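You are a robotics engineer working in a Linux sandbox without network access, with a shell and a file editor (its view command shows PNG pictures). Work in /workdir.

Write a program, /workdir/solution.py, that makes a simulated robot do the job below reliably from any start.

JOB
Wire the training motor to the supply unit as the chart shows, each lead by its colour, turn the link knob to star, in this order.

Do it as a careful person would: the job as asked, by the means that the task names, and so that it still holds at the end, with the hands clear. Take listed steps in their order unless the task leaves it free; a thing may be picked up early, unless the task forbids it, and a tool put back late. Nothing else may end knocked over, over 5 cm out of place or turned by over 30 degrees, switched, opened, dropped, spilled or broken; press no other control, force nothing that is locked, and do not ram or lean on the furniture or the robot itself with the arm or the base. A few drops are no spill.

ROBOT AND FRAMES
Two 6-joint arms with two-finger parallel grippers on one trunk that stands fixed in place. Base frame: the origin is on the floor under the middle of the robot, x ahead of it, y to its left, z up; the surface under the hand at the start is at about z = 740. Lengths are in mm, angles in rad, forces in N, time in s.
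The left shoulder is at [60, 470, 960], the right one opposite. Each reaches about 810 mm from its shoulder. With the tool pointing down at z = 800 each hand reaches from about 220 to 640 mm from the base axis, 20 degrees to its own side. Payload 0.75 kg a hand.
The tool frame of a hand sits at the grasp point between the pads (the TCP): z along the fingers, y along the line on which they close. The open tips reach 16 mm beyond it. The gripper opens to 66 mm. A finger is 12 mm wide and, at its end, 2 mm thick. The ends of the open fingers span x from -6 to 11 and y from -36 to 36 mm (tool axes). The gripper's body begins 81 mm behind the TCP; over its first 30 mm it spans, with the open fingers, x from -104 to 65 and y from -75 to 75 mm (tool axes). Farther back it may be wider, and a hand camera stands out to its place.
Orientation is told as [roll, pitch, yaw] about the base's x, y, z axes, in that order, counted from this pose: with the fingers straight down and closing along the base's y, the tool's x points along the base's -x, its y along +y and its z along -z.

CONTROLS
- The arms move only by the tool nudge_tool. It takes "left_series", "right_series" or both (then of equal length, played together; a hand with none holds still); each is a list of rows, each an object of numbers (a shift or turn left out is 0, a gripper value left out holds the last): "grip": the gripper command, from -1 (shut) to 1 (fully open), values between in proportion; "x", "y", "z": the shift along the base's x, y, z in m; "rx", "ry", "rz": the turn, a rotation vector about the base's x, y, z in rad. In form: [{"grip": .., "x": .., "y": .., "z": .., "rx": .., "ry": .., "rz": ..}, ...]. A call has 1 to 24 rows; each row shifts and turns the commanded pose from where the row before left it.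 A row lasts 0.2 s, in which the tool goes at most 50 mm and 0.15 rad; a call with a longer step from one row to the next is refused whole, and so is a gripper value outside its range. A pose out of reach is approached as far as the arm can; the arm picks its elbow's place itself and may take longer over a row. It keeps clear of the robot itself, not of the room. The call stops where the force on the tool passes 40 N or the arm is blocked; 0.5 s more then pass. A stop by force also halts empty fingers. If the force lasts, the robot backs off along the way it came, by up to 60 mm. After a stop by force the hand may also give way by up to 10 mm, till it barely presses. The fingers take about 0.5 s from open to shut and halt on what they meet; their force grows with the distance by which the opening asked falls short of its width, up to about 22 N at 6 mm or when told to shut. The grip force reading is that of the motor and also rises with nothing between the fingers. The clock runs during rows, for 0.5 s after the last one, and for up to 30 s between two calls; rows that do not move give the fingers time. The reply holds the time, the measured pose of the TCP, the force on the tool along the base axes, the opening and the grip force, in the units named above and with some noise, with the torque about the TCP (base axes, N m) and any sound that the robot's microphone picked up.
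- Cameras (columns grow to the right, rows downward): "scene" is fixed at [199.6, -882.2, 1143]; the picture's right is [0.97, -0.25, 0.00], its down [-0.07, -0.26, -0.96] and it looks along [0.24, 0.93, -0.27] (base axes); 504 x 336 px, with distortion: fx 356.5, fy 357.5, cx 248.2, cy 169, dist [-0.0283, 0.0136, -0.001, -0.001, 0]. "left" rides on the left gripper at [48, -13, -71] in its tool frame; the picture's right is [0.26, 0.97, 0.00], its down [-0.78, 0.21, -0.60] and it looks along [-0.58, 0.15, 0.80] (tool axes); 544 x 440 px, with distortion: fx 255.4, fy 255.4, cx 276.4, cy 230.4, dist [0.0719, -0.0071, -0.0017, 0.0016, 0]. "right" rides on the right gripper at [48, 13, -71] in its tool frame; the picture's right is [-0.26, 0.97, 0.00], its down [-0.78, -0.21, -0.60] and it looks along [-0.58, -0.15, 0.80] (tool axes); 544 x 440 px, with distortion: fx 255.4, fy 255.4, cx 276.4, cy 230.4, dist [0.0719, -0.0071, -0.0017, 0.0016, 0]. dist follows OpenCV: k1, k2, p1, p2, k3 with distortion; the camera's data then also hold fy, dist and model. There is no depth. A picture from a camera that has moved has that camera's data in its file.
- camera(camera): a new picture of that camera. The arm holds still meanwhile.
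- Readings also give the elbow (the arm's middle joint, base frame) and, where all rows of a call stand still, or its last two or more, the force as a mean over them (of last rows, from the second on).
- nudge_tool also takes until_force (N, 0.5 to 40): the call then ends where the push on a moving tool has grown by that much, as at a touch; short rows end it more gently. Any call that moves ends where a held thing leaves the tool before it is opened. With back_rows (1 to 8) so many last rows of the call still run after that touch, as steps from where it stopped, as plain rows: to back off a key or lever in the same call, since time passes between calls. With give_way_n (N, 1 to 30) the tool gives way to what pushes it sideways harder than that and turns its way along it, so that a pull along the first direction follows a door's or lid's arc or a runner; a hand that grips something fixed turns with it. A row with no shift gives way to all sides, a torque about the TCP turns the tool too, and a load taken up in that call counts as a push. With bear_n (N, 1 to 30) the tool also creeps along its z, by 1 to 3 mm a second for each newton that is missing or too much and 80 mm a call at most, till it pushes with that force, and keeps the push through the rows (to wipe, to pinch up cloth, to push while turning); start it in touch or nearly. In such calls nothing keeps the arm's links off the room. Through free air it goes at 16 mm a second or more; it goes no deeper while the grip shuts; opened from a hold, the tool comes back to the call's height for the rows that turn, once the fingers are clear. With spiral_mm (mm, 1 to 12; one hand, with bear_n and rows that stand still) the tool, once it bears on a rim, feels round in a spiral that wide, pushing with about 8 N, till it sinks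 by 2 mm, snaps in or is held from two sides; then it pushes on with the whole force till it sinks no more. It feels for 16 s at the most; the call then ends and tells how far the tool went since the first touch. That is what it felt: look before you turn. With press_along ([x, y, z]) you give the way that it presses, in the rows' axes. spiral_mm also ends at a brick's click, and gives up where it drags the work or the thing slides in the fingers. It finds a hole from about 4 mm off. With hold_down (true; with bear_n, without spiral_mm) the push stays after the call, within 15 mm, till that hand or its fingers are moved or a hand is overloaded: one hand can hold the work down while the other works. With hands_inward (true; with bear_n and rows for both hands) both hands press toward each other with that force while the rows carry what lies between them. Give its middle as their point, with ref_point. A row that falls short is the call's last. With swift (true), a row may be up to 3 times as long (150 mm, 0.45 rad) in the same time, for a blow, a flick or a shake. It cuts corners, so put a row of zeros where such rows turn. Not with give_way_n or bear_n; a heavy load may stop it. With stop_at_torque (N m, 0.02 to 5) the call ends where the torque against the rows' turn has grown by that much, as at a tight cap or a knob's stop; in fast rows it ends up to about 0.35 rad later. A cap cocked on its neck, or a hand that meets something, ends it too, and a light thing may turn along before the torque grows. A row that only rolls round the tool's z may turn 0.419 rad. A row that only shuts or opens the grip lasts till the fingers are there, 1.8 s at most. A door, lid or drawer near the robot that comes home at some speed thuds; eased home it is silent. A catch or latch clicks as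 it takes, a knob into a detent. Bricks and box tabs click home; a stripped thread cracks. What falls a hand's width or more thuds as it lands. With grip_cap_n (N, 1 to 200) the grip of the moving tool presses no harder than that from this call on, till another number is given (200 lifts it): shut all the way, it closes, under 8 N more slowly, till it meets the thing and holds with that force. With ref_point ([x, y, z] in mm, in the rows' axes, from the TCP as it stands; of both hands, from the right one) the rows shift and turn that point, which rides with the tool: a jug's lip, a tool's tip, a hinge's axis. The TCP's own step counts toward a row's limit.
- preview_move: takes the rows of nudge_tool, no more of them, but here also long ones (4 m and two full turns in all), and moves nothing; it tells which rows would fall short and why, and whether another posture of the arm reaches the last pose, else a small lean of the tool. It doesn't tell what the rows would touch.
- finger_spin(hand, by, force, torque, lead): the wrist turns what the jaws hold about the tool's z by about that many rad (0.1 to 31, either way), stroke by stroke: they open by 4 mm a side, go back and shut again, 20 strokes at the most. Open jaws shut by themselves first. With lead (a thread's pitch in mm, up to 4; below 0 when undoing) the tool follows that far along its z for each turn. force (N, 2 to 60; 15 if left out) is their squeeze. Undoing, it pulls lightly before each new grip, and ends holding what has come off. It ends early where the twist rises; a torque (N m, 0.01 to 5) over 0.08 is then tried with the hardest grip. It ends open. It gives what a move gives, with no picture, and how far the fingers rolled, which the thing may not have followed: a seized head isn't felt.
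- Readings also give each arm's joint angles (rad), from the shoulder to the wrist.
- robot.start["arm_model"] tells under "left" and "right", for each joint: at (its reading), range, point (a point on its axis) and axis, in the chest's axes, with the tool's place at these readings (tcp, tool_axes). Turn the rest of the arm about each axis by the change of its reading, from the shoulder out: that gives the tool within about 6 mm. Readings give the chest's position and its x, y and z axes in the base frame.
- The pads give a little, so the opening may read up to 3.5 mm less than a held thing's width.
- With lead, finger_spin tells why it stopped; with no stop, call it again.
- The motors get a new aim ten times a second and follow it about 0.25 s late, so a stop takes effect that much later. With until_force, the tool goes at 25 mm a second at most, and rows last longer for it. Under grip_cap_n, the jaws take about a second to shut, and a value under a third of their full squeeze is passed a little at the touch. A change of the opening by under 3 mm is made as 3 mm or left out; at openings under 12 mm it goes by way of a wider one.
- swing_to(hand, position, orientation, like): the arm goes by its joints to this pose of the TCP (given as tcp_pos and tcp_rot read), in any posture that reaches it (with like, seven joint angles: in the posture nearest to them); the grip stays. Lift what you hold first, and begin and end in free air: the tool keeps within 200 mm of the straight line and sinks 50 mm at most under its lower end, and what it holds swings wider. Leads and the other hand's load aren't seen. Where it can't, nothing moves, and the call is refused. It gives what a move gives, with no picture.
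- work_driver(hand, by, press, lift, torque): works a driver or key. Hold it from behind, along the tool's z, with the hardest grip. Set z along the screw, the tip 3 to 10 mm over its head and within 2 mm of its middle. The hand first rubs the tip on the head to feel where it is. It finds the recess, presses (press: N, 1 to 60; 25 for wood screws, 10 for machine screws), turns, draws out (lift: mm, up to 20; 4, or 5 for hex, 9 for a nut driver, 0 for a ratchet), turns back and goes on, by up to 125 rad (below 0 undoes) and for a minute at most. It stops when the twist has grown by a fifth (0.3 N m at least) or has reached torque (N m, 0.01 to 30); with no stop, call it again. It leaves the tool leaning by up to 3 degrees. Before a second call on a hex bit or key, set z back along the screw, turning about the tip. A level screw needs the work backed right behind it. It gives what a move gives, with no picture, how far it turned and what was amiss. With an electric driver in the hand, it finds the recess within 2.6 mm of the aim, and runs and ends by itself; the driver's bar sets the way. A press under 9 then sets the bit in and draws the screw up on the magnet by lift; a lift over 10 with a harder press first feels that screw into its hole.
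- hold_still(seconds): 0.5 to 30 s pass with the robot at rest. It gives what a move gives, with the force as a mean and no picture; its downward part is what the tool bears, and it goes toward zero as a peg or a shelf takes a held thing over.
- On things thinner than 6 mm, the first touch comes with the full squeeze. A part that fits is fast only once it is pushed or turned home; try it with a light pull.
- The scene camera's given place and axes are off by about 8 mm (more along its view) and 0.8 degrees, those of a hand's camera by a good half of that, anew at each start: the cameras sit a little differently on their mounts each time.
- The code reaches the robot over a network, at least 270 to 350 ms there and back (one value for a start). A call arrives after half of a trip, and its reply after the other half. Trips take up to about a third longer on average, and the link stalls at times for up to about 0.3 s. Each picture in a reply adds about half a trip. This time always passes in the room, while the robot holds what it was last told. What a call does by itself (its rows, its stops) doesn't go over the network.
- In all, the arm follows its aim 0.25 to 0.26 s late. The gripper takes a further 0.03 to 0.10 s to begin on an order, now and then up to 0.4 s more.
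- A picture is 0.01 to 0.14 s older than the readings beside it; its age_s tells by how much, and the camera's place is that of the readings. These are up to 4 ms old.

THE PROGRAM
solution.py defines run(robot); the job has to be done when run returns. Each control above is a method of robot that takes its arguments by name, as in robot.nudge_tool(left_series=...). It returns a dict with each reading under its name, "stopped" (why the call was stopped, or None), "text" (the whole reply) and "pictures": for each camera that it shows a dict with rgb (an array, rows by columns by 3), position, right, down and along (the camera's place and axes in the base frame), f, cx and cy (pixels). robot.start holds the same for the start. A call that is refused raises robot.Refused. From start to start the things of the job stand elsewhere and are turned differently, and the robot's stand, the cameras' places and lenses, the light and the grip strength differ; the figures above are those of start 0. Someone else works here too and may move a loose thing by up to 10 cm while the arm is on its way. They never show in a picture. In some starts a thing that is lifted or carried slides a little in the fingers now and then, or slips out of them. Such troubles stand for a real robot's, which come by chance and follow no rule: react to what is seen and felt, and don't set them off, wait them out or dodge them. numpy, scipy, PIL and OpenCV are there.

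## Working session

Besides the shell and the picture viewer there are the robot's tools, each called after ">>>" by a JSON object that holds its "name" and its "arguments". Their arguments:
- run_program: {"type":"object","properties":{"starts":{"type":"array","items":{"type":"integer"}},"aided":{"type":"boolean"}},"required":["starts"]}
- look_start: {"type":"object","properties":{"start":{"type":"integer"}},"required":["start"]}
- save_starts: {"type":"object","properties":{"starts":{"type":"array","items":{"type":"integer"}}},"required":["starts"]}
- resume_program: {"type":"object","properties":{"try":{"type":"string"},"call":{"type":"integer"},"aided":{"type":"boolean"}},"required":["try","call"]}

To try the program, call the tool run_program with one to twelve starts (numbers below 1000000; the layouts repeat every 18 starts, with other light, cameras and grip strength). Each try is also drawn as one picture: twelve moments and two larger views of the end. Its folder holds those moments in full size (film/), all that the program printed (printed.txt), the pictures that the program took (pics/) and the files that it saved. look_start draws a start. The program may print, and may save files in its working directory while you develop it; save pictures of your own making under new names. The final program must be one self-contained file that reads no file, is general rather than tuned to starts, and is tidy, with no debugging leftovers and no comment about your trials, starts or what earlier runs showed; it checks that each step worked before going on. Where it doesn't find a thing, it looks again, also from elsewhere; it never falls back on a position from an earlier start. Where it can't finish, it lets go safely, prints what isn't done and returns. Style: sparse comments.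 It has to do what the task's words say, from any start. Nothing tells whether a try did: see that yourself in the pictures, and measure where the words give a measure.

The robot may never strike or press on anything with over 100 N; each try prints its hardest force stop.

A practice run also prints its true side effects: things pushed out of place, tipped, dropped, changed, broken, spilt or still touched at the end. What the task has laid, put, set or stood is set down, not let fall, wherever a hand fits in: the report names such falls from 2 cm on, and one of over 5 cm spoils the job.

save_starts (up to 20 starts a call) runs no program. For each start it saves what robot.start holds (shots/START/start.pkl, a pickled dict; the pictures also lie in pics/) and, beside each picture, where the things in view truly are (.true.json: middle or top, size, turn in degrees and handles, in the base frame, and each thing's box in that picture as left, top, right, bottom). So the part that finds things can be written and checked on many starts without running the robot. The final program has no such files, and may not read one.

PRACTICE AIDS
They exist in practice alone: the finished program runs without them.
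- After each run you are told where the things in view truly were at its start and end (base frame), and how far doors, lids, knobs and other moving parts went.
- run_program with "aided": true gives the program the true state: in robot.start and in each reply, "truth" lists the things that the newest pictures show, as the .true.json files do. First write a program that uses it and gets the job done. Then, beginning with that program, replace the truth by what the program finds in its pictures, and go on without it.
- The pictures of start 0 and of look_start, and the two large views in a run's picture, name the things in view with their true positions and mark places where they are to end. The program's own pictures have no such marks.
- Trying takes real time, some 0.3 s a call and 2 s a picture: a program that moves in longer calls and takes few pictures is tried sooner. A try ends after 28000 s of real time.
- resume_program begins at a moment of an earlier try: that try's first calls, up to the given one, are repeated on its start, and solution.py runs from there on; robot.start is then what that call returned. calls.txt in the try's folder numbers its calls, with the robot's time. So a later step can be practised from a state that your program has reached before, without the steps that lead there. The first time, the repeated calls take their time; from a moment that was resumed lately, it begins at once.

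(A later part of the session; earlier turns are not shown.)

View /workdir/v/a.png

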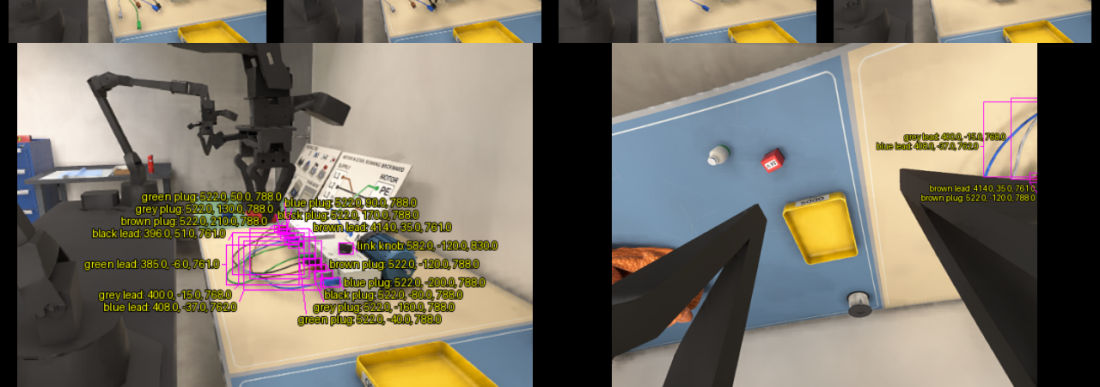

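```bash
cd /workdir && wc -l src/*.py && cat src/g_job.py
```

```text
  170 src/a_base.py
  166 src/b_calib.py
  182 src/c_arm.py
  269 src/d_see.py
  206 src/e_plug.py
  176 src/f_site.py
  412 src/g_job.py
   98 src/h_knob.py
 1679 total


# The job: each plug is picked up, carried to its socket and pushed home; then the knob is turned.

PIN_LENGTH = PIN_TIP - HALF_BODY
HOLE_SEARCH = [(0, 0), (0, 0), (0, 2.5), (0, -2.5), (2.2, 0), (-2.2, 0)]
# Force, and the pitch and yaw in degrees by which a plug that sticks is rocked.
PUSHES = [(5, 0, 0), (9, 0, 0), (12, 0, 0), (15, -0.7, 0), (18, -0.7, 0), (21, -0.7, 0), (22, -2.5, 0), (24, -1, 0), (24, 1, 0),
          (26, -1, 1.5), (26, -1, -1.5), (29, -2, 0), (33, -1, 0)]


def levelled(axes):
    """The plug's axes without their roll."""
    left = unit(np.cross(UP, axes[:, 0]))
    return np.column_stack([axes[:, 0], left, np.cross(axes[:, 0], left)])


def in_hand(plug, p, R):
    """The plug in the tool's axes, as the fingers centre and square it."""
    place, along = R.T @ (plug.place - p) * [1, 0, 1], unit(R.T @ plug.axes[:, 0] * [1, 0, 1])
    left = np.array([0.0, -np.sign(along[0]), 0.0])
    return Plug(plug.colour, place, np.column_stack([along, left, np.cross(along, left)]))


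def on_tool(held, p, R):
    return Plug(held.colour, p + R @ held.place, R @ held.axes)


class Grasp:
    """The fingertips' place on a plug, the hand's pitch and roll about it, and the opening on the way in."""

    def __init__(self, along=-4, aside=0, rise=-2.3, pitch=0.26, roll=0.0, opening=24):
        self.spot, self.pitch, self.roll, self.opening = np.array([along, aside, rise]), pitch, roll, opening

    def pose(self, plug):
        axes = levelled(plug.axes)
        R = axes @ turn([self.roll, 0, 0]) @ attitude(0, -self.pitch, 0)
        return plug.place + axes @ self.spot - R @ FINGERTIP, R

    def hold(self, colour):
        plug = Plug(colour, np.zeros(3), np.eye(3))
        return in_hand(plug, *self.pose(plug))


class Job(Site):
    def __init__(self, robot):
        super().__init__(robot)
        self.failures, self.standing_out = {}, {}

    def socket(self, name, colour):
        return self.units[name].sockets[self.wiring[colour][name]]

    def socket_pose(self, arm, name, colour, held):
        """A cost and the hand's attitude for this socket, rolled as far as it takes to reach it; None if none does."""
        box, tip, options = self.units[name], held.at([PIN_TIP, 0, 0]), []
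        home = self.socket(name, colour) + PIN_LENGTH * box.axes[:, 0]
        others = [plug.solid() for plug in self.seated.values()]
        for roll in np.arange(-12, 42, 3):
            R = box.axes @ turn([-arm.side * np.radians(roll), 0, 0]) @ held.axes.T
            p = home - R @ tip
            if arm.stretch(p, R) <= REACH and self.clearance(p, R, 20, [box.solid()]) > 1:
                room = self.clearance(p, R, 20, others)
                strain = max(0, arm.stretch(p, R) - REACH + 30)
                options.append((abs(roll) + 0.7 * strain + 8 * max(0, 4 - room), R))
        return min(options, key=lambda option: option[0], default=None)

    def hands_for(self, name, colour):
        """The arms that reach this socket, the better first, each with the best pitch of its grasp."""
        best = []
        for arm in self.arms:
            poses = [(self.socket_pose(arm, name, colour, Grasp(pitch=pitch).hold(colour)), pitch) for pitch in np.radians([15, 21, 27])]
            costs = [(pose[0] + 120 * pitch + 60 * (arm is not self.arms[name == "motor"]), pitch) for pose, pitch in poses if pose]
            if costs:
                best.append((*min(costs), arm))
        return [(arm, pitch) for _, pitch, arm in sorted(best, key=lambda option: option[0])]

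    def plan_grasp(self, arm, plug, bench_map, pitch=None):
        """The least costly grasp: one fit for a socket if its pitch is given, else any that lifts the plug."""
        solids = [s for s in self.solids() if s.distance(plug.place) < 200]
        others = [p.solid() for c in COLOURS for p in bench_map.plugs(c)
                  if p.score > 0.8 and 10 < np.linalg.norm(p.place - plug.place) < 70]
        clutter = np.max([bench_map.maps[c] for c in COLOURS if c != plug.colour], axis=0)
        failed = [grasp for place, grasp in self.failures.get(plug.colour, ()) if np.linalg.norm(place - plug.place) < 30]
        axes, options = levelled(plug.axes), []
        places = (-4, -8, -1) if pitch else (-4, -11, 4, 11, -21)
        pitches = (pitch,) if pitch else np.radians([15, 0, 30, 45, -20])
        rolls = np.radians([0, 8, -8, 16, -16] if pitch else [0, 15, -15, 26, -26, 35, -35])
        for along, (opening, aside), rise, tilt, roll in itertools.product(
                places, ((26, 0), (21, 0), (21, 2), (21, -2), (18, 0)), (-2.8, -1.2, 0.4), pitches, rolls):
            gap = opening / 2 - abs(aside) - HALF_WIDTH
            cost = 0.12 * abs(along + 4) + 2.5 / gap + 0.5 * (rise + 2.8) + 6 * abs(roll) + 2 * abs(tilt - pitches[0])
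            swept = np.array([[x, side * y, 0] for side in (1, -1) for x in along + np.linspace(-6, 6, 5)
                              for y in np.linspace(8.5, opening / 2 + side * aside + 4, 4)])
            cost += (12 if rise < -2 else 5) * bench_map.value(clutter, plug.place + swept @ axes.T).mean()
            cost += sum(3 for g in failed if abs(g.spot[0] - along) < 2 and abs(g.roll - roll) < 0.2)
            options.append((cost, Grasp(along, aside, rise, tilt, roll, opening)))
        best = (np.inf, None)
        for cost, grasp in sorted(options, key=lambda option: option[0]):
            if cost >= best[0]:
                break
            p, R = grasp.pose(plug)
            low = min(c[2] for side in (1, -1) for c in p + finger_corners(grasp.opening, side)[:4] @ R.T)
            if low < min(self.bench(p), plug.place[2] - HALF_WIDTH) + 0.8 or arm.stretch(p, R) > REACH:
                continue
            room = self.clearance(p, R, grasp.opening, solids)
            if room > 1.5 and arm.reaches(p, R):
                cost += 0.6 * max(0, 5 - room) + 1.5 * max(0, 1.5 - self.clearance(p, R, grasp.opening, others))
                best = min(best, (cost, grasp), key=lambda option: option[0])
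        note("grasp", best[0], best[1] and (best[1].spot, np.degrees([best[1].pitch, best[1].roll]), best[1].opening))  #D
        return best[1]

    def find_again(self, arm, plug):
        """Looks at a loose plug from above and sets it where it lies now; returns the picture and its map."""
        for _ in range(3):
            view = self.look_down(arm, plug.place, np.arctan2(plug.axes[1, 0], plug.axes[0, 0]))
            keep("above " + plug.colour, view)  #D
            bench_map = BenchMap([view], self.solids(3), plug.place[:2] - 150, plug.place[:2] + 150, self.bench(plug.place) + 7.5)
            found = self.plugs_in([view], bench_map, plug.colour, plug)
            if not found:
                break
            now = min(found, key=lambda p: np.linalg.norm(p.place - plug.place) - 150 * p.score)
            settled = np.linalg.norm(now.place - plug.place) < 35
            plug.place, plug.axes = now.place, now.axes
            if settled:
                return view, bench_map
        self.loose.remove(plug)
        raise Trouble(f"the {plug.colour} plug is not where it was")

    def pick_up(self, arm, plug, grasp, above, squarely):
        self.failures.setdefault(plug.colour, []).append((plug.place, grasp))
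        p, R = grasp.pose(plug)
        arm.grip(grasp.opening)
        self.travel(arm, p - 19 * R[:, 2], R)
        near = arm.look()
        keep("near " + plug.colour, near)  #D
        seen = fit_plug(plug, [above, near], ON_BENCH, self.solids(), LYING)
        check = fit_plug(seen, [near], (0.5, 0.5, 0.5, 0.02, 0.02, 0.02), self.solids())
        note("near", seen.place, seen.place[2] - self.bench(seen.place), np.degrees(seen.axes[2, :2]), seen.score, check.score, truth(arm, seen))  #D
        if check.score < 0.5:
            raise Trouble(f"the {plug.colour} plug has moved")
        p, R = grasp.pose(seen)
        for back in (10, 4, 0):
            if arm.move(p - back * R[:, 2], R):
                raise Trouble(f"the fingers met something at the {plug.colour} plug")
        if (p - arm.pose[0]) @ R[:, 2] > 1.0:
            arm.move(p, R)
        note("  down", (arm.pose[0] - p) @ seen.axes, arm.force)  #D
        if (p - arm.pose[0]) @ R[:, 2] > 2.5:
            raise Trouble(f"the fingers do not get down beside the {plug.colour} plug")
        arm.grip(0)
        held = in_hand(seen, *arm.pose)
        note("shut", arm.opening, held.place, np.degrees(np.arcsin(held.axes[2, 0])), truth(arm, on_tool(held, *arm.pose)))  #D
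        if not (10.5 < arm.opening < 13.5 if squarely else 3 < arm.opening < 18):
            arm.grip(grasp.opening)
            raise Trouble(f"the fingers did not close on the {plug.colour} plug")
        arm.held = held
        self.loose.remove(plug)
        up, back = p - 25 * R[:, 2], p - 25 * R[:, 2] - 15 * seen.axes[:, 0]
        arm.move(back if self.clearance(back, R, arm.opening, self.solids(), held) > 4 else up, R, via=[(p - 10 * R[:, 2], R)])

    def put_down(self, arm, toward=None):
        """Lays the held plug on an open part of the bench, near the given place or else near the hand."""
        held, (p0, R0) = arm.held, arm.pose
        now = on_tool(held, p0, R0)
        goal, yaw = now.place if toward is None else toward, np.arctan2(now.axes[1, 0], now.axes[0, 0])
        front = min(box.middle[0] for box in self.units.values())
        ends = [p.place for p in [*self.loose, *self.seated.values()] if p.colour == held.colour]

        def cost(spot):
            crowd = sum(max(0, 75 - np.linalg.norm(spot - p.place)) for p in self.loose)
            return np.linalg.norm((spot - goal)[:2]) + 5 * crowd + sum(3 * max(0, np.linalg.norm(spot - e) - 440) for e in ends)

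        spots = [np.array([x, y, self.bench([x, y])]) for x in np.arange(front - 120, 280, -25) for y in np.arange(-300, 301, 25)]
        for spot in sorted(spots, key=cost)[:40]:
            R = turn(yaw * UP) @ held.axes.T
            p = spot + HALF_WIDTH * UP - R @ held.place
            p[2] += 1.5 + max(0, spot[2] - (p + hand_shape(13) @ R.T)[:, 2].min())
            if arm.reaches(p, R) and self.clearance(p, R, 26, self.solids(), held) > 8:
                self.travel(arm, p + 12 * UP, R)
                arm.move(p, R, step=6)
                break
        note("put down", on_tool(held, *arm.pose).place, arm.opening)  #D
        if arm.opening > 2:
            self.loose.append(on_tool(held, *arm.pose))
        self.let_go(arm)

    def let_go(self, arm):
        arm.ease()
        arm.grip(20)
        arm.held, (p, R) = None, arm.pose
        arm.move(arm.pulled_in(p - 30 * R[:, 2], R), R, via=[(p - 12 * R[:, 2], R)])

    def check_hold(self, arm):
        """Sees how the plug sits in the fingers now; returns the picture."""
        held = arm.held
        if arm.opening < 2:
            arm.held = None
            raise Trouble(f"the {held.colour} plug has slipped out")
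        view = arm.look()
        keep("held " + held.colour, view, held=(held.place, held.axes))  #D
        seen = fit_plug(on_tool(held, view.tcp, view.tool), [view], (3, 0.4, 2, 0.02, 0.08, 0.02), search=SLIPPED)
        now = Plug(held.colour, view.tool.T @ (seen.place - view.tcp), view.tool.T @ seen.axes)
        # One picture tells the pitch poorly: a small change counts by half.
        change = np.clip(np.arcsin(held.axes[:, 2] @ now.axes[:, 0]) / 2, -0.04, 0.04)
        now = now.moved([0, 0, PIN_TIP * change, 0, change, 0])
        change = (now.at([PIN_TIP, 0, 0]) - held.at([PIN_TIP, 0, 0])) @ held.axes
        note("hold", arm.opening, seen.score, change, np.degrees(held.axes[:, 2] @ now.axes[:, 0]), truth(arm, on_tool(now, *arm.pose)))  #D
        if seen.score < 0.5 or not 10.5 < arm.opening < 13.5:
            raise Trouble(f"the {held.colour} plug sits badly in the fingers")
        arm.held = now
        return view

    def aim_pin(self, arm, name, attempt):
        """Brings the pin to the mouth of its hole; returns the hand's attitude."""
        colour, box = arm.held.colour, self.units[name]
        socket, way = self.socket(name, colour), box.axes[:, 0]
        for _ in range(3):
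            pose, tip = self.socket_pose(arm, name, colour, arm.held), arm.held.at([PIN_TIP, 0, 0])
            if pose is None:
                raise Trouble(f"the {colour} plug cannot go in as it is held")
            R = pose[1]
            self.travel(arm, socket - 18 * way + R @ ([0, -7 * arm.side, 0] - tip), R)
            view = self.check_hold(arm)
            if np.linalg.norm(arm.held.at([PIN_TIP, 0, 0]) - tip) < 6:
                break
        else:
            raise Trouble(f"the {colour} plug keeps sliding in the fingers")
        R, tip = (self.socket_pose(arm, name, colour, arm.held) or pose)[1], arm.held.at([PIN_TIP, 0, 0])
        body = on_tool(arm.held, view.tcp, view.tool).solid()
        ring = sight_ring(view, socket, box.axes, hidden=lambda points: body.hides(view, points))
        note("ring", None if ring is None else ring - socket, "roll", np.degrees(np.arcsin((R @ arm.held.axes)[2, 1])), arm.stretch(*arm.pose))  #D
        hole = (socket if ring is None or not attempt else ring) + box.axes @ [0, *HOLE_SEARCH[attempt]]
        # Along the camera's line of sight to the tip, so that an error in its distance does no harm.
        sight = R @ unit(tip - arm.chain.mount[0])
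        for gap in (12, 6, 2, -1.5):
            arm.move(hole - gap * sight - R @ tip, R)
            note("  in", gap, arm.pose[0] + arm.pose[1] @ tip - (hole - gap * sight), pose_truth(arm, colour, socket))  #D
        return R

    def depth(self, arm, name):
        plug = on_tool(arm.held, *arm.pose)
        return (plug.at([PIN_TIP, 0, 0]) - self.socket(name, plug.colour)) @ self.units[name].axes[:, 0]

    def push_home(self, arm, name, R):
        """Pushes harder and harder till the plug snaps in; returns whether the pin is in the hole at all."""
        tip, axes, arm.heard = arm.held.at([PIN_TIP, 0, 0]), self.units[name].axes, ""
        line, aside = None, np.zeros(2)
        for force, pitch, yaw in PUSHES:
            arm.push(tip, axes[:, 0], axes @ [force, *aside], turn(axes @ np.radians([0, pitch, yaw])) @ R)
            note("  push", force, pitch, yaw, aside, arm.pose[0] + arm.pose[1] @ tip - self.socket(name, arm.held.colour), arm.force, arm.heard, pose_truth(arm, arm.held.colour, self.socket(name, arm.held.colour)))  #D
            if "snap" in arm.heard or arm.opening < 2 or force >= 12 and self.depth(arm, name) < 4:
                break
            # A hand that drifts off the hole's line loads the pin from the side, and jams it.
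            across = (arm.pose[0] + arm.pose[1] @ tip) @ axes[:, 1:]
            line = across if line is None or self.depth(arm, name) < 5 else line
            aside = np.clip(0.5 * aside + 2.5 * (line - across), -5, 5)
        arm.ease()
        return "snap" in arm.heard or self.depth(arm, name) > 4

    def insert(self, arm, name):
        colour, way = arm.held.colour, self.units[name].axes[:, 0]
        for attempt in range(len(HOLE_SEARCH)):
            R = self.aim_pin(arm, name, attempt)
            if self.push_home(arm, name, R):
                break
            note("MISSED")  #D
            keep("missed " + colour, arm.look(), held=(arm.held.place, arm.held.axes))  #D
            arm.move(arm.pose[0] - 14 * way, R, step=8)
        else:
            raise Trouble(f"the {colour} plug does not go into the {name}'s socket")
        self.leave_plug(arm, name)

    def leave_plug(self, arm, name):
        """Lets go of a plug in its socket and sees how it sits there."""
        colour, way = arm.held.colour, self.units[name].axes[:, 0]
        left = unit(np.cross(np.cross(way, arm.pose[1] @ arm.held.axes[:, 1]), way))
        self.seated[name, colour] = Plug(colour, self.socket(name, colour) - HALF_BODY * way, np.column_stack([way, left, np.cross(way, left)]))
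        snapped = "snap" in arm.heard
        self.let_go(arm)
        self.standing_out.pop((name, colour), None)
        note("SEATED" if snapped else "NOSNAP", name, colour, pose_truth(arm, colour, self.socket(name, colour)))  #D
        if snapped:
            self.failures.pop(colour, None)
        else:
            self.inspect(arm, name, [colour])
            if (name, colour) in self.seated:
                self.standing_out.setdefault((name, colour), 0.0)

    def inspect(self, arm, name, colours):
        """Looks down on plugs in their sockets, and notes those that stand out of them or are gone."""
        box, views = self.units[name], []
        for colour in colours:
            home, seen = self.seated[name, colour], None
            for twist in (None, 0, 0.5 * arm.side, -0.5 * arm.side):
                if twist is not None:
                    views.append(self.look_down(arm, home.place, box.yaw + twist, 165))
                    keep("seat " + colour, views[-1], seated={k: (p.place, p.axes) for k, p in self.seated.items()})  #D
                near = [v for v in views if v.shows(home.at(BODY)).all() and abs((v.place - home.place) @ box.axes[:, 1]) < 110]
                if near:
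                    seen = fit_plug(home, near[-2:], (8, 1, 1, 0.1, 0.03, 0.03), self.solids(but=home), STANDING_OUT)
                    gap = (home.place - seen.place) @ box.axes[:, 0]
                    note("inspect", name, colour, twist, seen.score, (seen.place - home.place) @ box.axes, pose_truth(arm, colour, home.place))  #D
                    if seen.score > 0.55 and (gap < 2 or twist is not None):
                        break
            if seen is None or seen.score <= 0.55:
                del self.seated[name, colour]
                self.standing_out.pop((name, colour), None)
            elif gap >= 2:
                self.standing_out[name, colour] = gap

    def reseat(self, name, colour, attempt):
        """Grips a plug that stands out of its socket and pushes it in."""
        home, gap = self.seated.pop((name, colour)), self.standing_out[name, colour]
        hands = sorted(self.hands_for(name, colour), key=lambda hand: abs(hand[0].chain.points[1, 1] - home.place[1]))
        arm, pitch = hands[attempt // 2 % len(hands)]
        held = Grasp(pitch=pitch).hold(colour)
        pose = self.socket_pose(arm, name, colour, held)
        self.seated[name, colour] = home
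        note("RESEAT", name, colour, gap, arm.hand)  #D
        R = pose[1]
        p = home.at([-gap, 0, 0]) - R @ held.place
        arm.grip(22)
        self.travel(arm, p - 24 * R[:, 2], R)
        for back in (12, 5, 0):
            arm.move(p - back * R[:, 2], R)
        arm.grip(0)
        arm.held = held
        if 10.5 < arm.opening < 18:
            self.push_home(arm, name, R)
        self.leave_plug(arm, name)

    def shadows(self, name, colour, plug):
        """Whether a plug on the bench lies under a lead that is put into this socket."""
        ahead, aside, _ = (plug.place - self.socket(name, colour)) @ self.units[name].axes
        return -105 < ahead < 10 and abs(aside) < 65

    def next_task(self):
        """The plug to take next and the unit that it goes to."""
        options, between = [], np.mean([box.middle[1] for box in self.units.values()])
        for plug in self.loose:
            twins = [p.place[1] for p in self.loose if p.colour == plug.colour and p is not plug]
            names = self.open_sockets(plug.colour)
            name = names[0] if plug.place[1] > (twins + [between])[0] else names[-1]
            socket, arm = self.socket(name, plug.colour), self.arms[name == "motor"]
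            cost = 0.01 * arm.side * socket[1] + 8 * (not arm.busy) + 12 * len(self.failures.get(plug.colour, ()))
            cost += 20 * sum(self.shadows(name, plug.colour, p) for p in self.loose if p is not plug)
            options.append((cost, plug, name))
        return min(options, key=lambda option: option[0])[1:]

    def connect(self, plug, name):
        """Puts the plug into its socket, or else moves it to where it can be taken better."""
        hands = self.hands_for(name, plug.colour)
        if not hands:
            raise Trouble(f"the {name}'s socket for the {plug.colour} lead is out of reach")
        within = [arm for arm in self.arms if np.linalg.norm((plug.place - arm.chain.points[1])[:2]) < 700]
        arm, pitch = ([hand for hand in hands if hand[0] in within] or hands)[0]
        if arm not in within:
            arm, pitch = self.arms[int(plug.place[1] < 0)], None
        note("TASK", plug.colour, name, arm.hand, pitch and np.degrees(pitch), plug.place)  #D
        state(self)  #D
        above, bench_map = self.find_again(arm, plug)
        grasp = pitch and self.plan_grasp(arm, plug, bench_map, pitch)
        if grasp:
            self.pick_up(arm, plug, grasp, above, True)
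            return self.insert(arm, name)
        for arm in sorted(self.arms, key=lambda other: other is not arm):
            grasp = self.plan_grasp(arm, plug, bench_map)
            if grasp:
                self.pick_up(arm, plug, grasp, above, False)
                return self.put_down(arm, self.socket(name, plug.colour) + [-150, 60 * hands[0][0].side, 0])
        self.failures.setdefault(plug.colour, []).append((plug.place, Grasp()))
        raise Trouble(f"the {plug.colour} plug cannot be grasped where it lies")

    def recover(self):
        """Leaves the hands empty and free."""
        for arm in self.arms:
            arm.ease()
            if arm.opening < 2:
                arm.held = None
            for release in (self.put_down, self.let_go):
                if arm.held:
                    try:
                        release(arm)
                    except Trouble as trouble:
                        note("TROUBLE in recover", trouble)  #D
                        continue

    def wire(self):
        """Goes on till all ten plugs are seen to be home; returns whether they are."""
        scanned, repushes = True, collections.Counter()
        for _ in range(40):
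            try:
                todo = [key for key, gap in self.standing_out.items() if repushes[key] < (4 if gap else 1)]
                if todo:
                    repushes[todo[0]] += 1
                    self.reseat(*todo[0], repushes[todo[0]] - 1)
                elif len(self.seated) == 10:
                    self.standing_out = {}
                    for name in sorted(RINGS, key=lambda name: not self.arms[name == "motor"].busy):
                        self.inspect(self.arms[name == "motor"], name, sorted(COLOURS, key=lambda c: abs(self.wiring[c][name] - 2.1)))
                    if len(self.seated) == 10 and all(repushes[key] >= 4 for key in self.standing_out):
                        return not self.standing_out
                elif not self.loose or not scanned and not self.arms[self.next_task()[1] == "motor"].busy:
                    self.scan(spare=scanned)
                    scanned = True
                else:
                    scanned = False
                    self.connect(*self.next_task())
            except Trouble as trouble:
                note("TROUBLE", trouble)  #D
                self.recover()
        return False
```

```bash
cd /workdir && cat src/f_site.py src/h_knob.py
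```

```text
# The bench: what stands and lies where, and how the hands get about on it.

# Poses for the left hand, mirrored for the right: x, y, z, roll, pitch, yaw.
BENCH_VIEWS = [(320, 380, 1000, 0.0, 0.1, 0.0), (450, 350, 1000, 0.0, 0.05, 0.2), (470, 170, 990, -0.2, 0.05, -0.1),
               (380, 100, 1000, -0.15, -0.1, 0.0), (300, 120, 1000, 0.0, 0.1, 0.2)]
UNIT_VIEWS = [(400, 40, 930, -0.4, 0.1, 1.1), (400, 80, 885, -0.45, -0.3, 0.0), (330, 60, 890, -0.2, -0.55, -0.3),
              (330, 200, 890, 0.1, -0.55, -0.2), (380, 320, 885, 0.2, -0.35, -0.6), (410, 350, 950, 0.0, -0.35, -1.2)]
SPARE_VIEWS = [(360, 260, 1050, 0.0, -0.45, -0.2), (360, 120, 1060, -0.2, -0.4, 0.2), (300, 30, 960, -0.3, -0.45, 0.0),
               (340, 300, 940, 0.2, -0.5, 0.2)]
REST = (300, 430, 1020, 0.0, 0.0, 0.0)
FINGERTIP = np.array([2.25, 0.0, 16.0])
SIGHT = unit([-0.24, 0.0, 0.97])


def leaning(arm, p, angle):
    """A turn that leans the hand back toward its shoulder."""
    return turn(angle * unit(np.cross(UP, arm.chain.points[1] - p)))


class Site:
    def __init__(self, robot):
        self.arms = [Arm(robot, hand) for hand in HANDS]
        self.units, self.wiring, self.loose, self.seated = {}, None, [], {}
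        self.slope = np.array([0.0, 0.0, BENCH])

    def bench(self, p):
        return self.slope @ [p[0], p[1], 1]

    def solids(self, margin=0.0, but=None):
        solids = [box.solid(margin) for box in self.units.values()]
        if "motor" in self.units:
            box = self.units["motor"]
            solids += [Solid(box.middle + box.axes @ centre, box.axes, size) for centre, size in
                       (([55, 0, 43], [40, 40, 22]), ([145, 0, 8], [110, 150, 112]))]
        return solids + [plug.solid() for plug in self.seated.values() if plug is not but]

    def clearance(self, p, R, opening, solids, held=None):
        shape = hand_shape(round(opening))
        if held is not None:
            shape = np.vstack([shape, held.at(BODY), held.at(PIN[-12:])])
        points = p + shape @ R.T
        return min([s.distance(points).min() for s in solids if s.distance(p) < 220], default=99.0)

    def travel(self, arm, p, R):
        """Up, across and down, by the lowest way that is clear."""
        for other in self.arms:
            if other is not arm and other.busy:
                self.rest(other)
        arm.busy = True
        solids, held, (p0, R0) = self.solids(), arm.held, arm.pose
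        ends = [(p0, R0), (np.asarray(p, float), R)]
        room = min(6.0, *(self.clearance(a, b, arm.opening, solids, held) - 1 for a, b in ends))
        short = bool(np.linalg.norm(p - p0) < 40 and np.linalg.norm(turn_between(R0, R)) < 0.3)
        for height in (0,) * short + (90, 125, 160, 210):
            tops = [(arm.pulled_in(np.r_[a[:2], max(a[2], self.bench(a) + height)], b), b) for a, b in ends]
            rise = arm.line([tops[0]], 45, slow=False) if np.linalg.norm(tops[0][0] - p0) > 2 else []
            across = arm.sweep((rise or [arm.q])[-1], arm.posture(*tops[1])) if height else []
            path = rise + across + arm.line([ends[1]], 30, start=(rise + across or [arm.q])[-1])
            if all(self.clearance(*arm.chain.true_pose(q), arm.opening, solids, held) > room for q in path):
                if arm.follow(path):
                    raise Trouble(f"the {arm.hand} hand met something on its way")
                return
        raise Trouble(f"the {arm.hand} hand has no clear way")

    def visit(self, arm, pose):
        x, y, z, roll, pitch, yaw = pose
        self.travel(arm, np.array([x, y * arm.side, z], float), attitude(roll * arm.side, pitch, yaw * arm.side))

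    def rest(self, arm):
        self.visit(arm, REST)
        arm.busy = False

    def look_around(self, arm, poses):
        views = []
        for pose in poses:
            self.visit(arm, pose)
            arm.grip(FULL_OPENING)
            views.append(arm.look())
            keep("survey", views[-1])  #D
        return views

    def look_down(self, arm, target, yaw, distance=210.0, pitch=0.0):
        """A picture with the target in the part that the fingers leave free."""
        for lean in np.radians(np.arange(0, 41, 5)):
            for twist in (0, 0.6, -0.6):
                R = leaning(arm, target, lean) @ attitude(0, pitch, yaw + twist)
                p = target - R @ (arm.chain.mount[0] + distance * SIGHT)
                if arm.reaches(p, R) and self.clearance(p, R, FULL_OPENING, self.solids()) > 8:
                    self.travel(arm, p, R)
                    arm.grip(FULL_OPENING)
                    return arm.look()
        raise Trouble(f"the {arm.hand} hand cannot look at {np.round(target)}")

    def survey(self):
        """Calibrates the arms, and finds the units, the wiring and the plugs."""
        chains = [arm.chain for arm in self.arms]
        for arm in self.arms:
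            self.rest(arm)
        views = [v for arm in self.arms for v in self.look_around(arm, BENCH_VIEWS + UNIT_VIEWS)]
        for attempt in range(2):
            support, marks = calibrate(chains, views)
            note("support", support)  #D
            for chain in chains:
                chain.tint = mat_tint([v for v in views if v.chain is chain])
            colour_maps.cache_clear()
            self.units = find_units(views)
            if len(self.units) == 2:
                plane = chart_plane(self.units["supply"], marks)
                self.wiring = plane and read_chart(chart_picture(plane, self.units, views))
            borne = [sum(n >= 15 for n, v in zip(support, views) if v.chain is chain) for chain in chains]
            note("units", list(self.units), self.wiring, borne)  #D
            if self.wiring and min(borne) >= 4 or attempt:
                break
            views += [v for arm in self.arms for v in self.look_around(arm, SPARE_VIEWS)]
        if not self.wiring:
            raise Trouble("the chart cannot be read" if len(self.units) == 2 else "the units were not found")
        tracks = ring_tracks(self.units, views)
        for box in self.units.values():
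            fit_unit(box, views, tracks)
        self.slope[2] = np.mean([box.middle[2] for box in self.units.values()]) - SOCKET_HEIGHT
        for arm, name in zip(self.arms[::-1], ("motor", "supply")):
            views += self.look_at_sockets(arm, self.units[name])
        tracks = ring_tracks(self.units, views)
        calibrate(chains, views, [t for t in tracks.values() if len(t) > 2])
        for box in self.units.values():
            fit_unit(box, views, tracks)
            note(box.name, box.middle, np.degrees(box.yaw), [len(tracks[box.name, k]) for k in range(5)])  #D
        LOG["err"] = {a.hand: a.chain.error.copy() for a in self.arms}  #D
        self.find_loose(views)
        points = [p.place - HALF_WIDTH * UP for p in self.loose]
        points = np.array(points + [s - SOCKET_HEIGHT * UP for box in self.units.values() for s in box.sockets[::2]])
        terms = np.c_[points[:, :2], np.ones(len(points))]
        self.slope = least_squares(lambda x: np.r_[terms @ x - points[:, 2], 100 * x[:2]], self.slope, loss="cauchy").x
        note("bench", self.slope * [1e3, 1e3, 1], terms @ self.slope - points[:, 2])  #D

    def look_at_sockets(self, arm, box):
        views = []
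        for socket in box.sockets[::2]:
            for lean in np.radians(np.arange(0, 36, 5)):
                R = leaning(arm, socket, lean) @ attitude(0, -0.3, box.yaw)
                p = socket + box.axes @ [-75, 0, 25]
                if arm.reaches(p, R) and self.clearance(p, R, arm.opening, self.solids()) > 15:
                    self.travel(arm, p, R)
                    views.append(arm.look())
                    keep("sockets", views[-1])  #D
                    break
        return views

    def plugs_in(self, views, bench_map, colour, expected=None):
        """The plugs of a colour on a map whose outlines the best of the pictures bear out."""
        found, solids = [], self.solids()
        for guess in bench_map.plugs(colour)[:6] + ([Plug(colour, expected.place, expected.axes)] if expected else []):
            guess.place[2] = self.bench(guess.place) + HALF_WIDTH
            near = [v for v in views if v.shows(guess.at(BODY)).all() and unit(v.place - guess.place)[2] > 0.6]
            near = sorted(near, key=lambda v: np.linalg.norm(v.place - guess.place))[:3]
            if near:
                plug = fit_plug(guess, near, ON_BENCH, solids, LYING)
                LOG["cands"].append((len(LOG["calls"]), colour, plug.place, guess.score, plug.score, len(near)))  #D
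                if plug.score > (0.62 if guess.score else 0.9) and all(np.linalg.norm(plug.place - p.place) > 22 for p in found):
                    found.append(Plug(colour, plug.place, plug.axes, plug.score + 0.5 * guess.score))
        return sorted(found, key=lambda p: -p.score)

    def find_loose(self, views):
        bench_map = BenchMap(views, self.solids(4), (190, -560), (640, 560), self.bench([400, 0]) + 7.5)
        self.loose = [plug for colour in COLOURS if self.open_sockets(colour)
                      for plug in self.plugs_in(views, bench_map, colour)[:len(self.open_sockets(colour))]]
        note("loose", *[f"{p.colour}{p.place[:2].astype(int)}{p.score:.2f}" for p in self.loose])  #D

    def scan(self, spare=False):
        arms = sorted(self.arms, key=lambda arm: not arm.busy)
        self.find_loose([v for arm in arms for v in self.look_around(arm, BENCH_VIEWS + UNIT_VIEWS[1:5] * spare)])

    def open_sockets(self, colour):
        return [name for name in RINGS if (name, colour) not in self.seated]


# The link knob on top of the motor's unit: a bar on a dome, with a white stripe toward its tip.

KNOB, STAR = np.array([51.5, 0.0, 32.0]), -np.pi / 4
KNOB_PARTS = [(round_part((0, 14.5), (6, 13.5), (11, 7))[:, ::-1], 1),
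              (np.array(list(itertools.product((-16, 16.5), (-4.6, 4.6), (3, 22)))), 1),
              (np.array(list(itertools.product((6.5, 16), (-1.2, 1.2), (22,)))), -3)]


def find_knob(view, box):
    """The knob's pivot and the heading of its stripe; None where it is not plain to see."""
    pivot, grey = box.middle + box.axes @ KNOB, view.rgb.astype(np.float32).mean(2)
    panel = np.median(view.sample(grey, pivot + np.array(list(itertools.product((-25, -20, 0), (-30, 30), (0,)))) @ box.axes.T))
    corner = np.clip(np.round(view.project(pivot + 11 * UP)).astype(int) - 75, 0, None)
    dark = ((ramp(grey / panel, 0.8, 0.45) - 0.5) * ~view.fingers(2))[corner[1]:corner[1] + 150, corner[0]:corner[0] + 150]
    if min(dark.shape) < 100:
        return None
    dark = cv2.resize(dark.astype(np.float32), None, fx=2, fy=2)

    def painted(x):
        mask = np.zeros(dark.shape, np.float32)
        for part, value in KNOB_PARTS:
            pixels = 2 * (view.project(pivot + [x[0], x[1], 0] + part @ turn(x[2] / 12 * UP).T) - corner) + 0.5
            cv2.fillConvexPoly(mask, cv2.convexHull(np.round(8 * pixels).astype(np.int32)), value, shift=3)
        return mask

    def best(options):
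        return max(options, key=lambda x: np.sum(painted(x) * dark))

    x = best(np.array(list(itertools.product((-2, 0, 2), (-2, 0, 2), 12 * (box.yaw + np.radians(np.arange(-180, 180, 9)))))))
    for step in (1, 1, 1, 0.5, 0.5, 0.25, 0.25):
        x = best(x + step * np.array(list(itertools.product((0, -1, 1), repeat=3))))
    mask = painted(x)
    note("knob", x[:2], np.degrees(x[2] / 12), dark[mask > 0].mean(), dark[mask < 0].mean())  #D
    if dark[mask > 0].mean() < 0.2 or dark[mask < 0].mean() > 0.1:
        return None
    return pivot + [x[0], x[1], 0], x[2] / 12


def turn_knob(site):
    """Pinches the bar and turns it till its stripe is seen to point at star; returns whether it does."""
    box = site.units["motor"]
    top = box.middle + box.axes @ KNOB + 22 * UP
    arm, goal = min(site.arms, key=lambda arm: np.linalg.norm(arm.chain.points[1] - top)), box.yaw + STAR
    for attempt in range(7):
        view = site.look_down(arm, top, box.yaw + (0, 0.3, -0.3)[attempt % 3], 150)
        keep("knob", view)  #D
        found = find_knob(view, box)
        if found is None:
            continue
        pivot, heading = found
        note("  truth", [t["now"] for t in arm.reply.get("truth", []) if "now" in t])  #D
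        if abs(heading - goal) < np.radians(7):
            return True
        if attempt == 6:
            break
        for lean in np.radians(np.arange(0, 46, 2)):
            down, poses = leaning(arm, pivot, lean) @ -UP, []
            for angle in np.linspace(heading, goal + np.sign(goal - heading) * np.radians(3 + 2 * attempt), 7):
                across = unit(np.cross([np.cos(angle), np.sin(angle), 0], down))
                R = np.column_stack([np.cross(across, down), across, down])
                poses.append((pivot + 14.5 * UP - R @ FINGERTIP, R))
            if all(arm.reaches(p, R) for p, R in poses):
                break
        p, R = poses[0]
        arm.grip(22)
        site.travel(arm, p - 26 * down, R)
        for back in (12, 5, 0):
            arm.move(p - back * down, R)
        arm.grip(0)
        note("  pinch", np.degrees(lean), arm.pose[0] - p, arm.opening, arm.force)  #D
        if 6 < arm.opening < 14:
            arm.move(*poses[-1], via=poses[1:-1])
        note("  turned", arm.pose[0] - poses[-1][0], arm.opening, arm.force, arm.reply[arm.hand + "_moment"], arm.heard, [t["now"] for t in arm.reply.get("truth", []) if "now" in t])  #D
        site.let_go(arm)
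    return False


def run(robot):
    job, wired, starred = Job(robot), False, False
    try:
        job.survey()
        wired = job.wire()
        starred = wired and turn_knob(job)
    except (Trouble, robot.Refused) as trouble:
        print(f"Stopped: {trouble}")
    job.recover()
    for arm in job.arms:
        try:
            if arm.busy:
                job.rest(arm)
        except (Trouble, robot.Refused) as trouble:
            print(f"The {arm.hand} hand is not back at rest: {trouble}")
    for name, colour in itertools.product(RINGS, COLOURS):
        if (name, colour) not in job.seated or job.standing_out.get((name, colour)):
            print(f"Not done: the {colour} lead is not home in the {name}'s socket.")
    print("Done: the motor is wired and the knob is at star." if starred else "Not done: the knob is not at star.")
```

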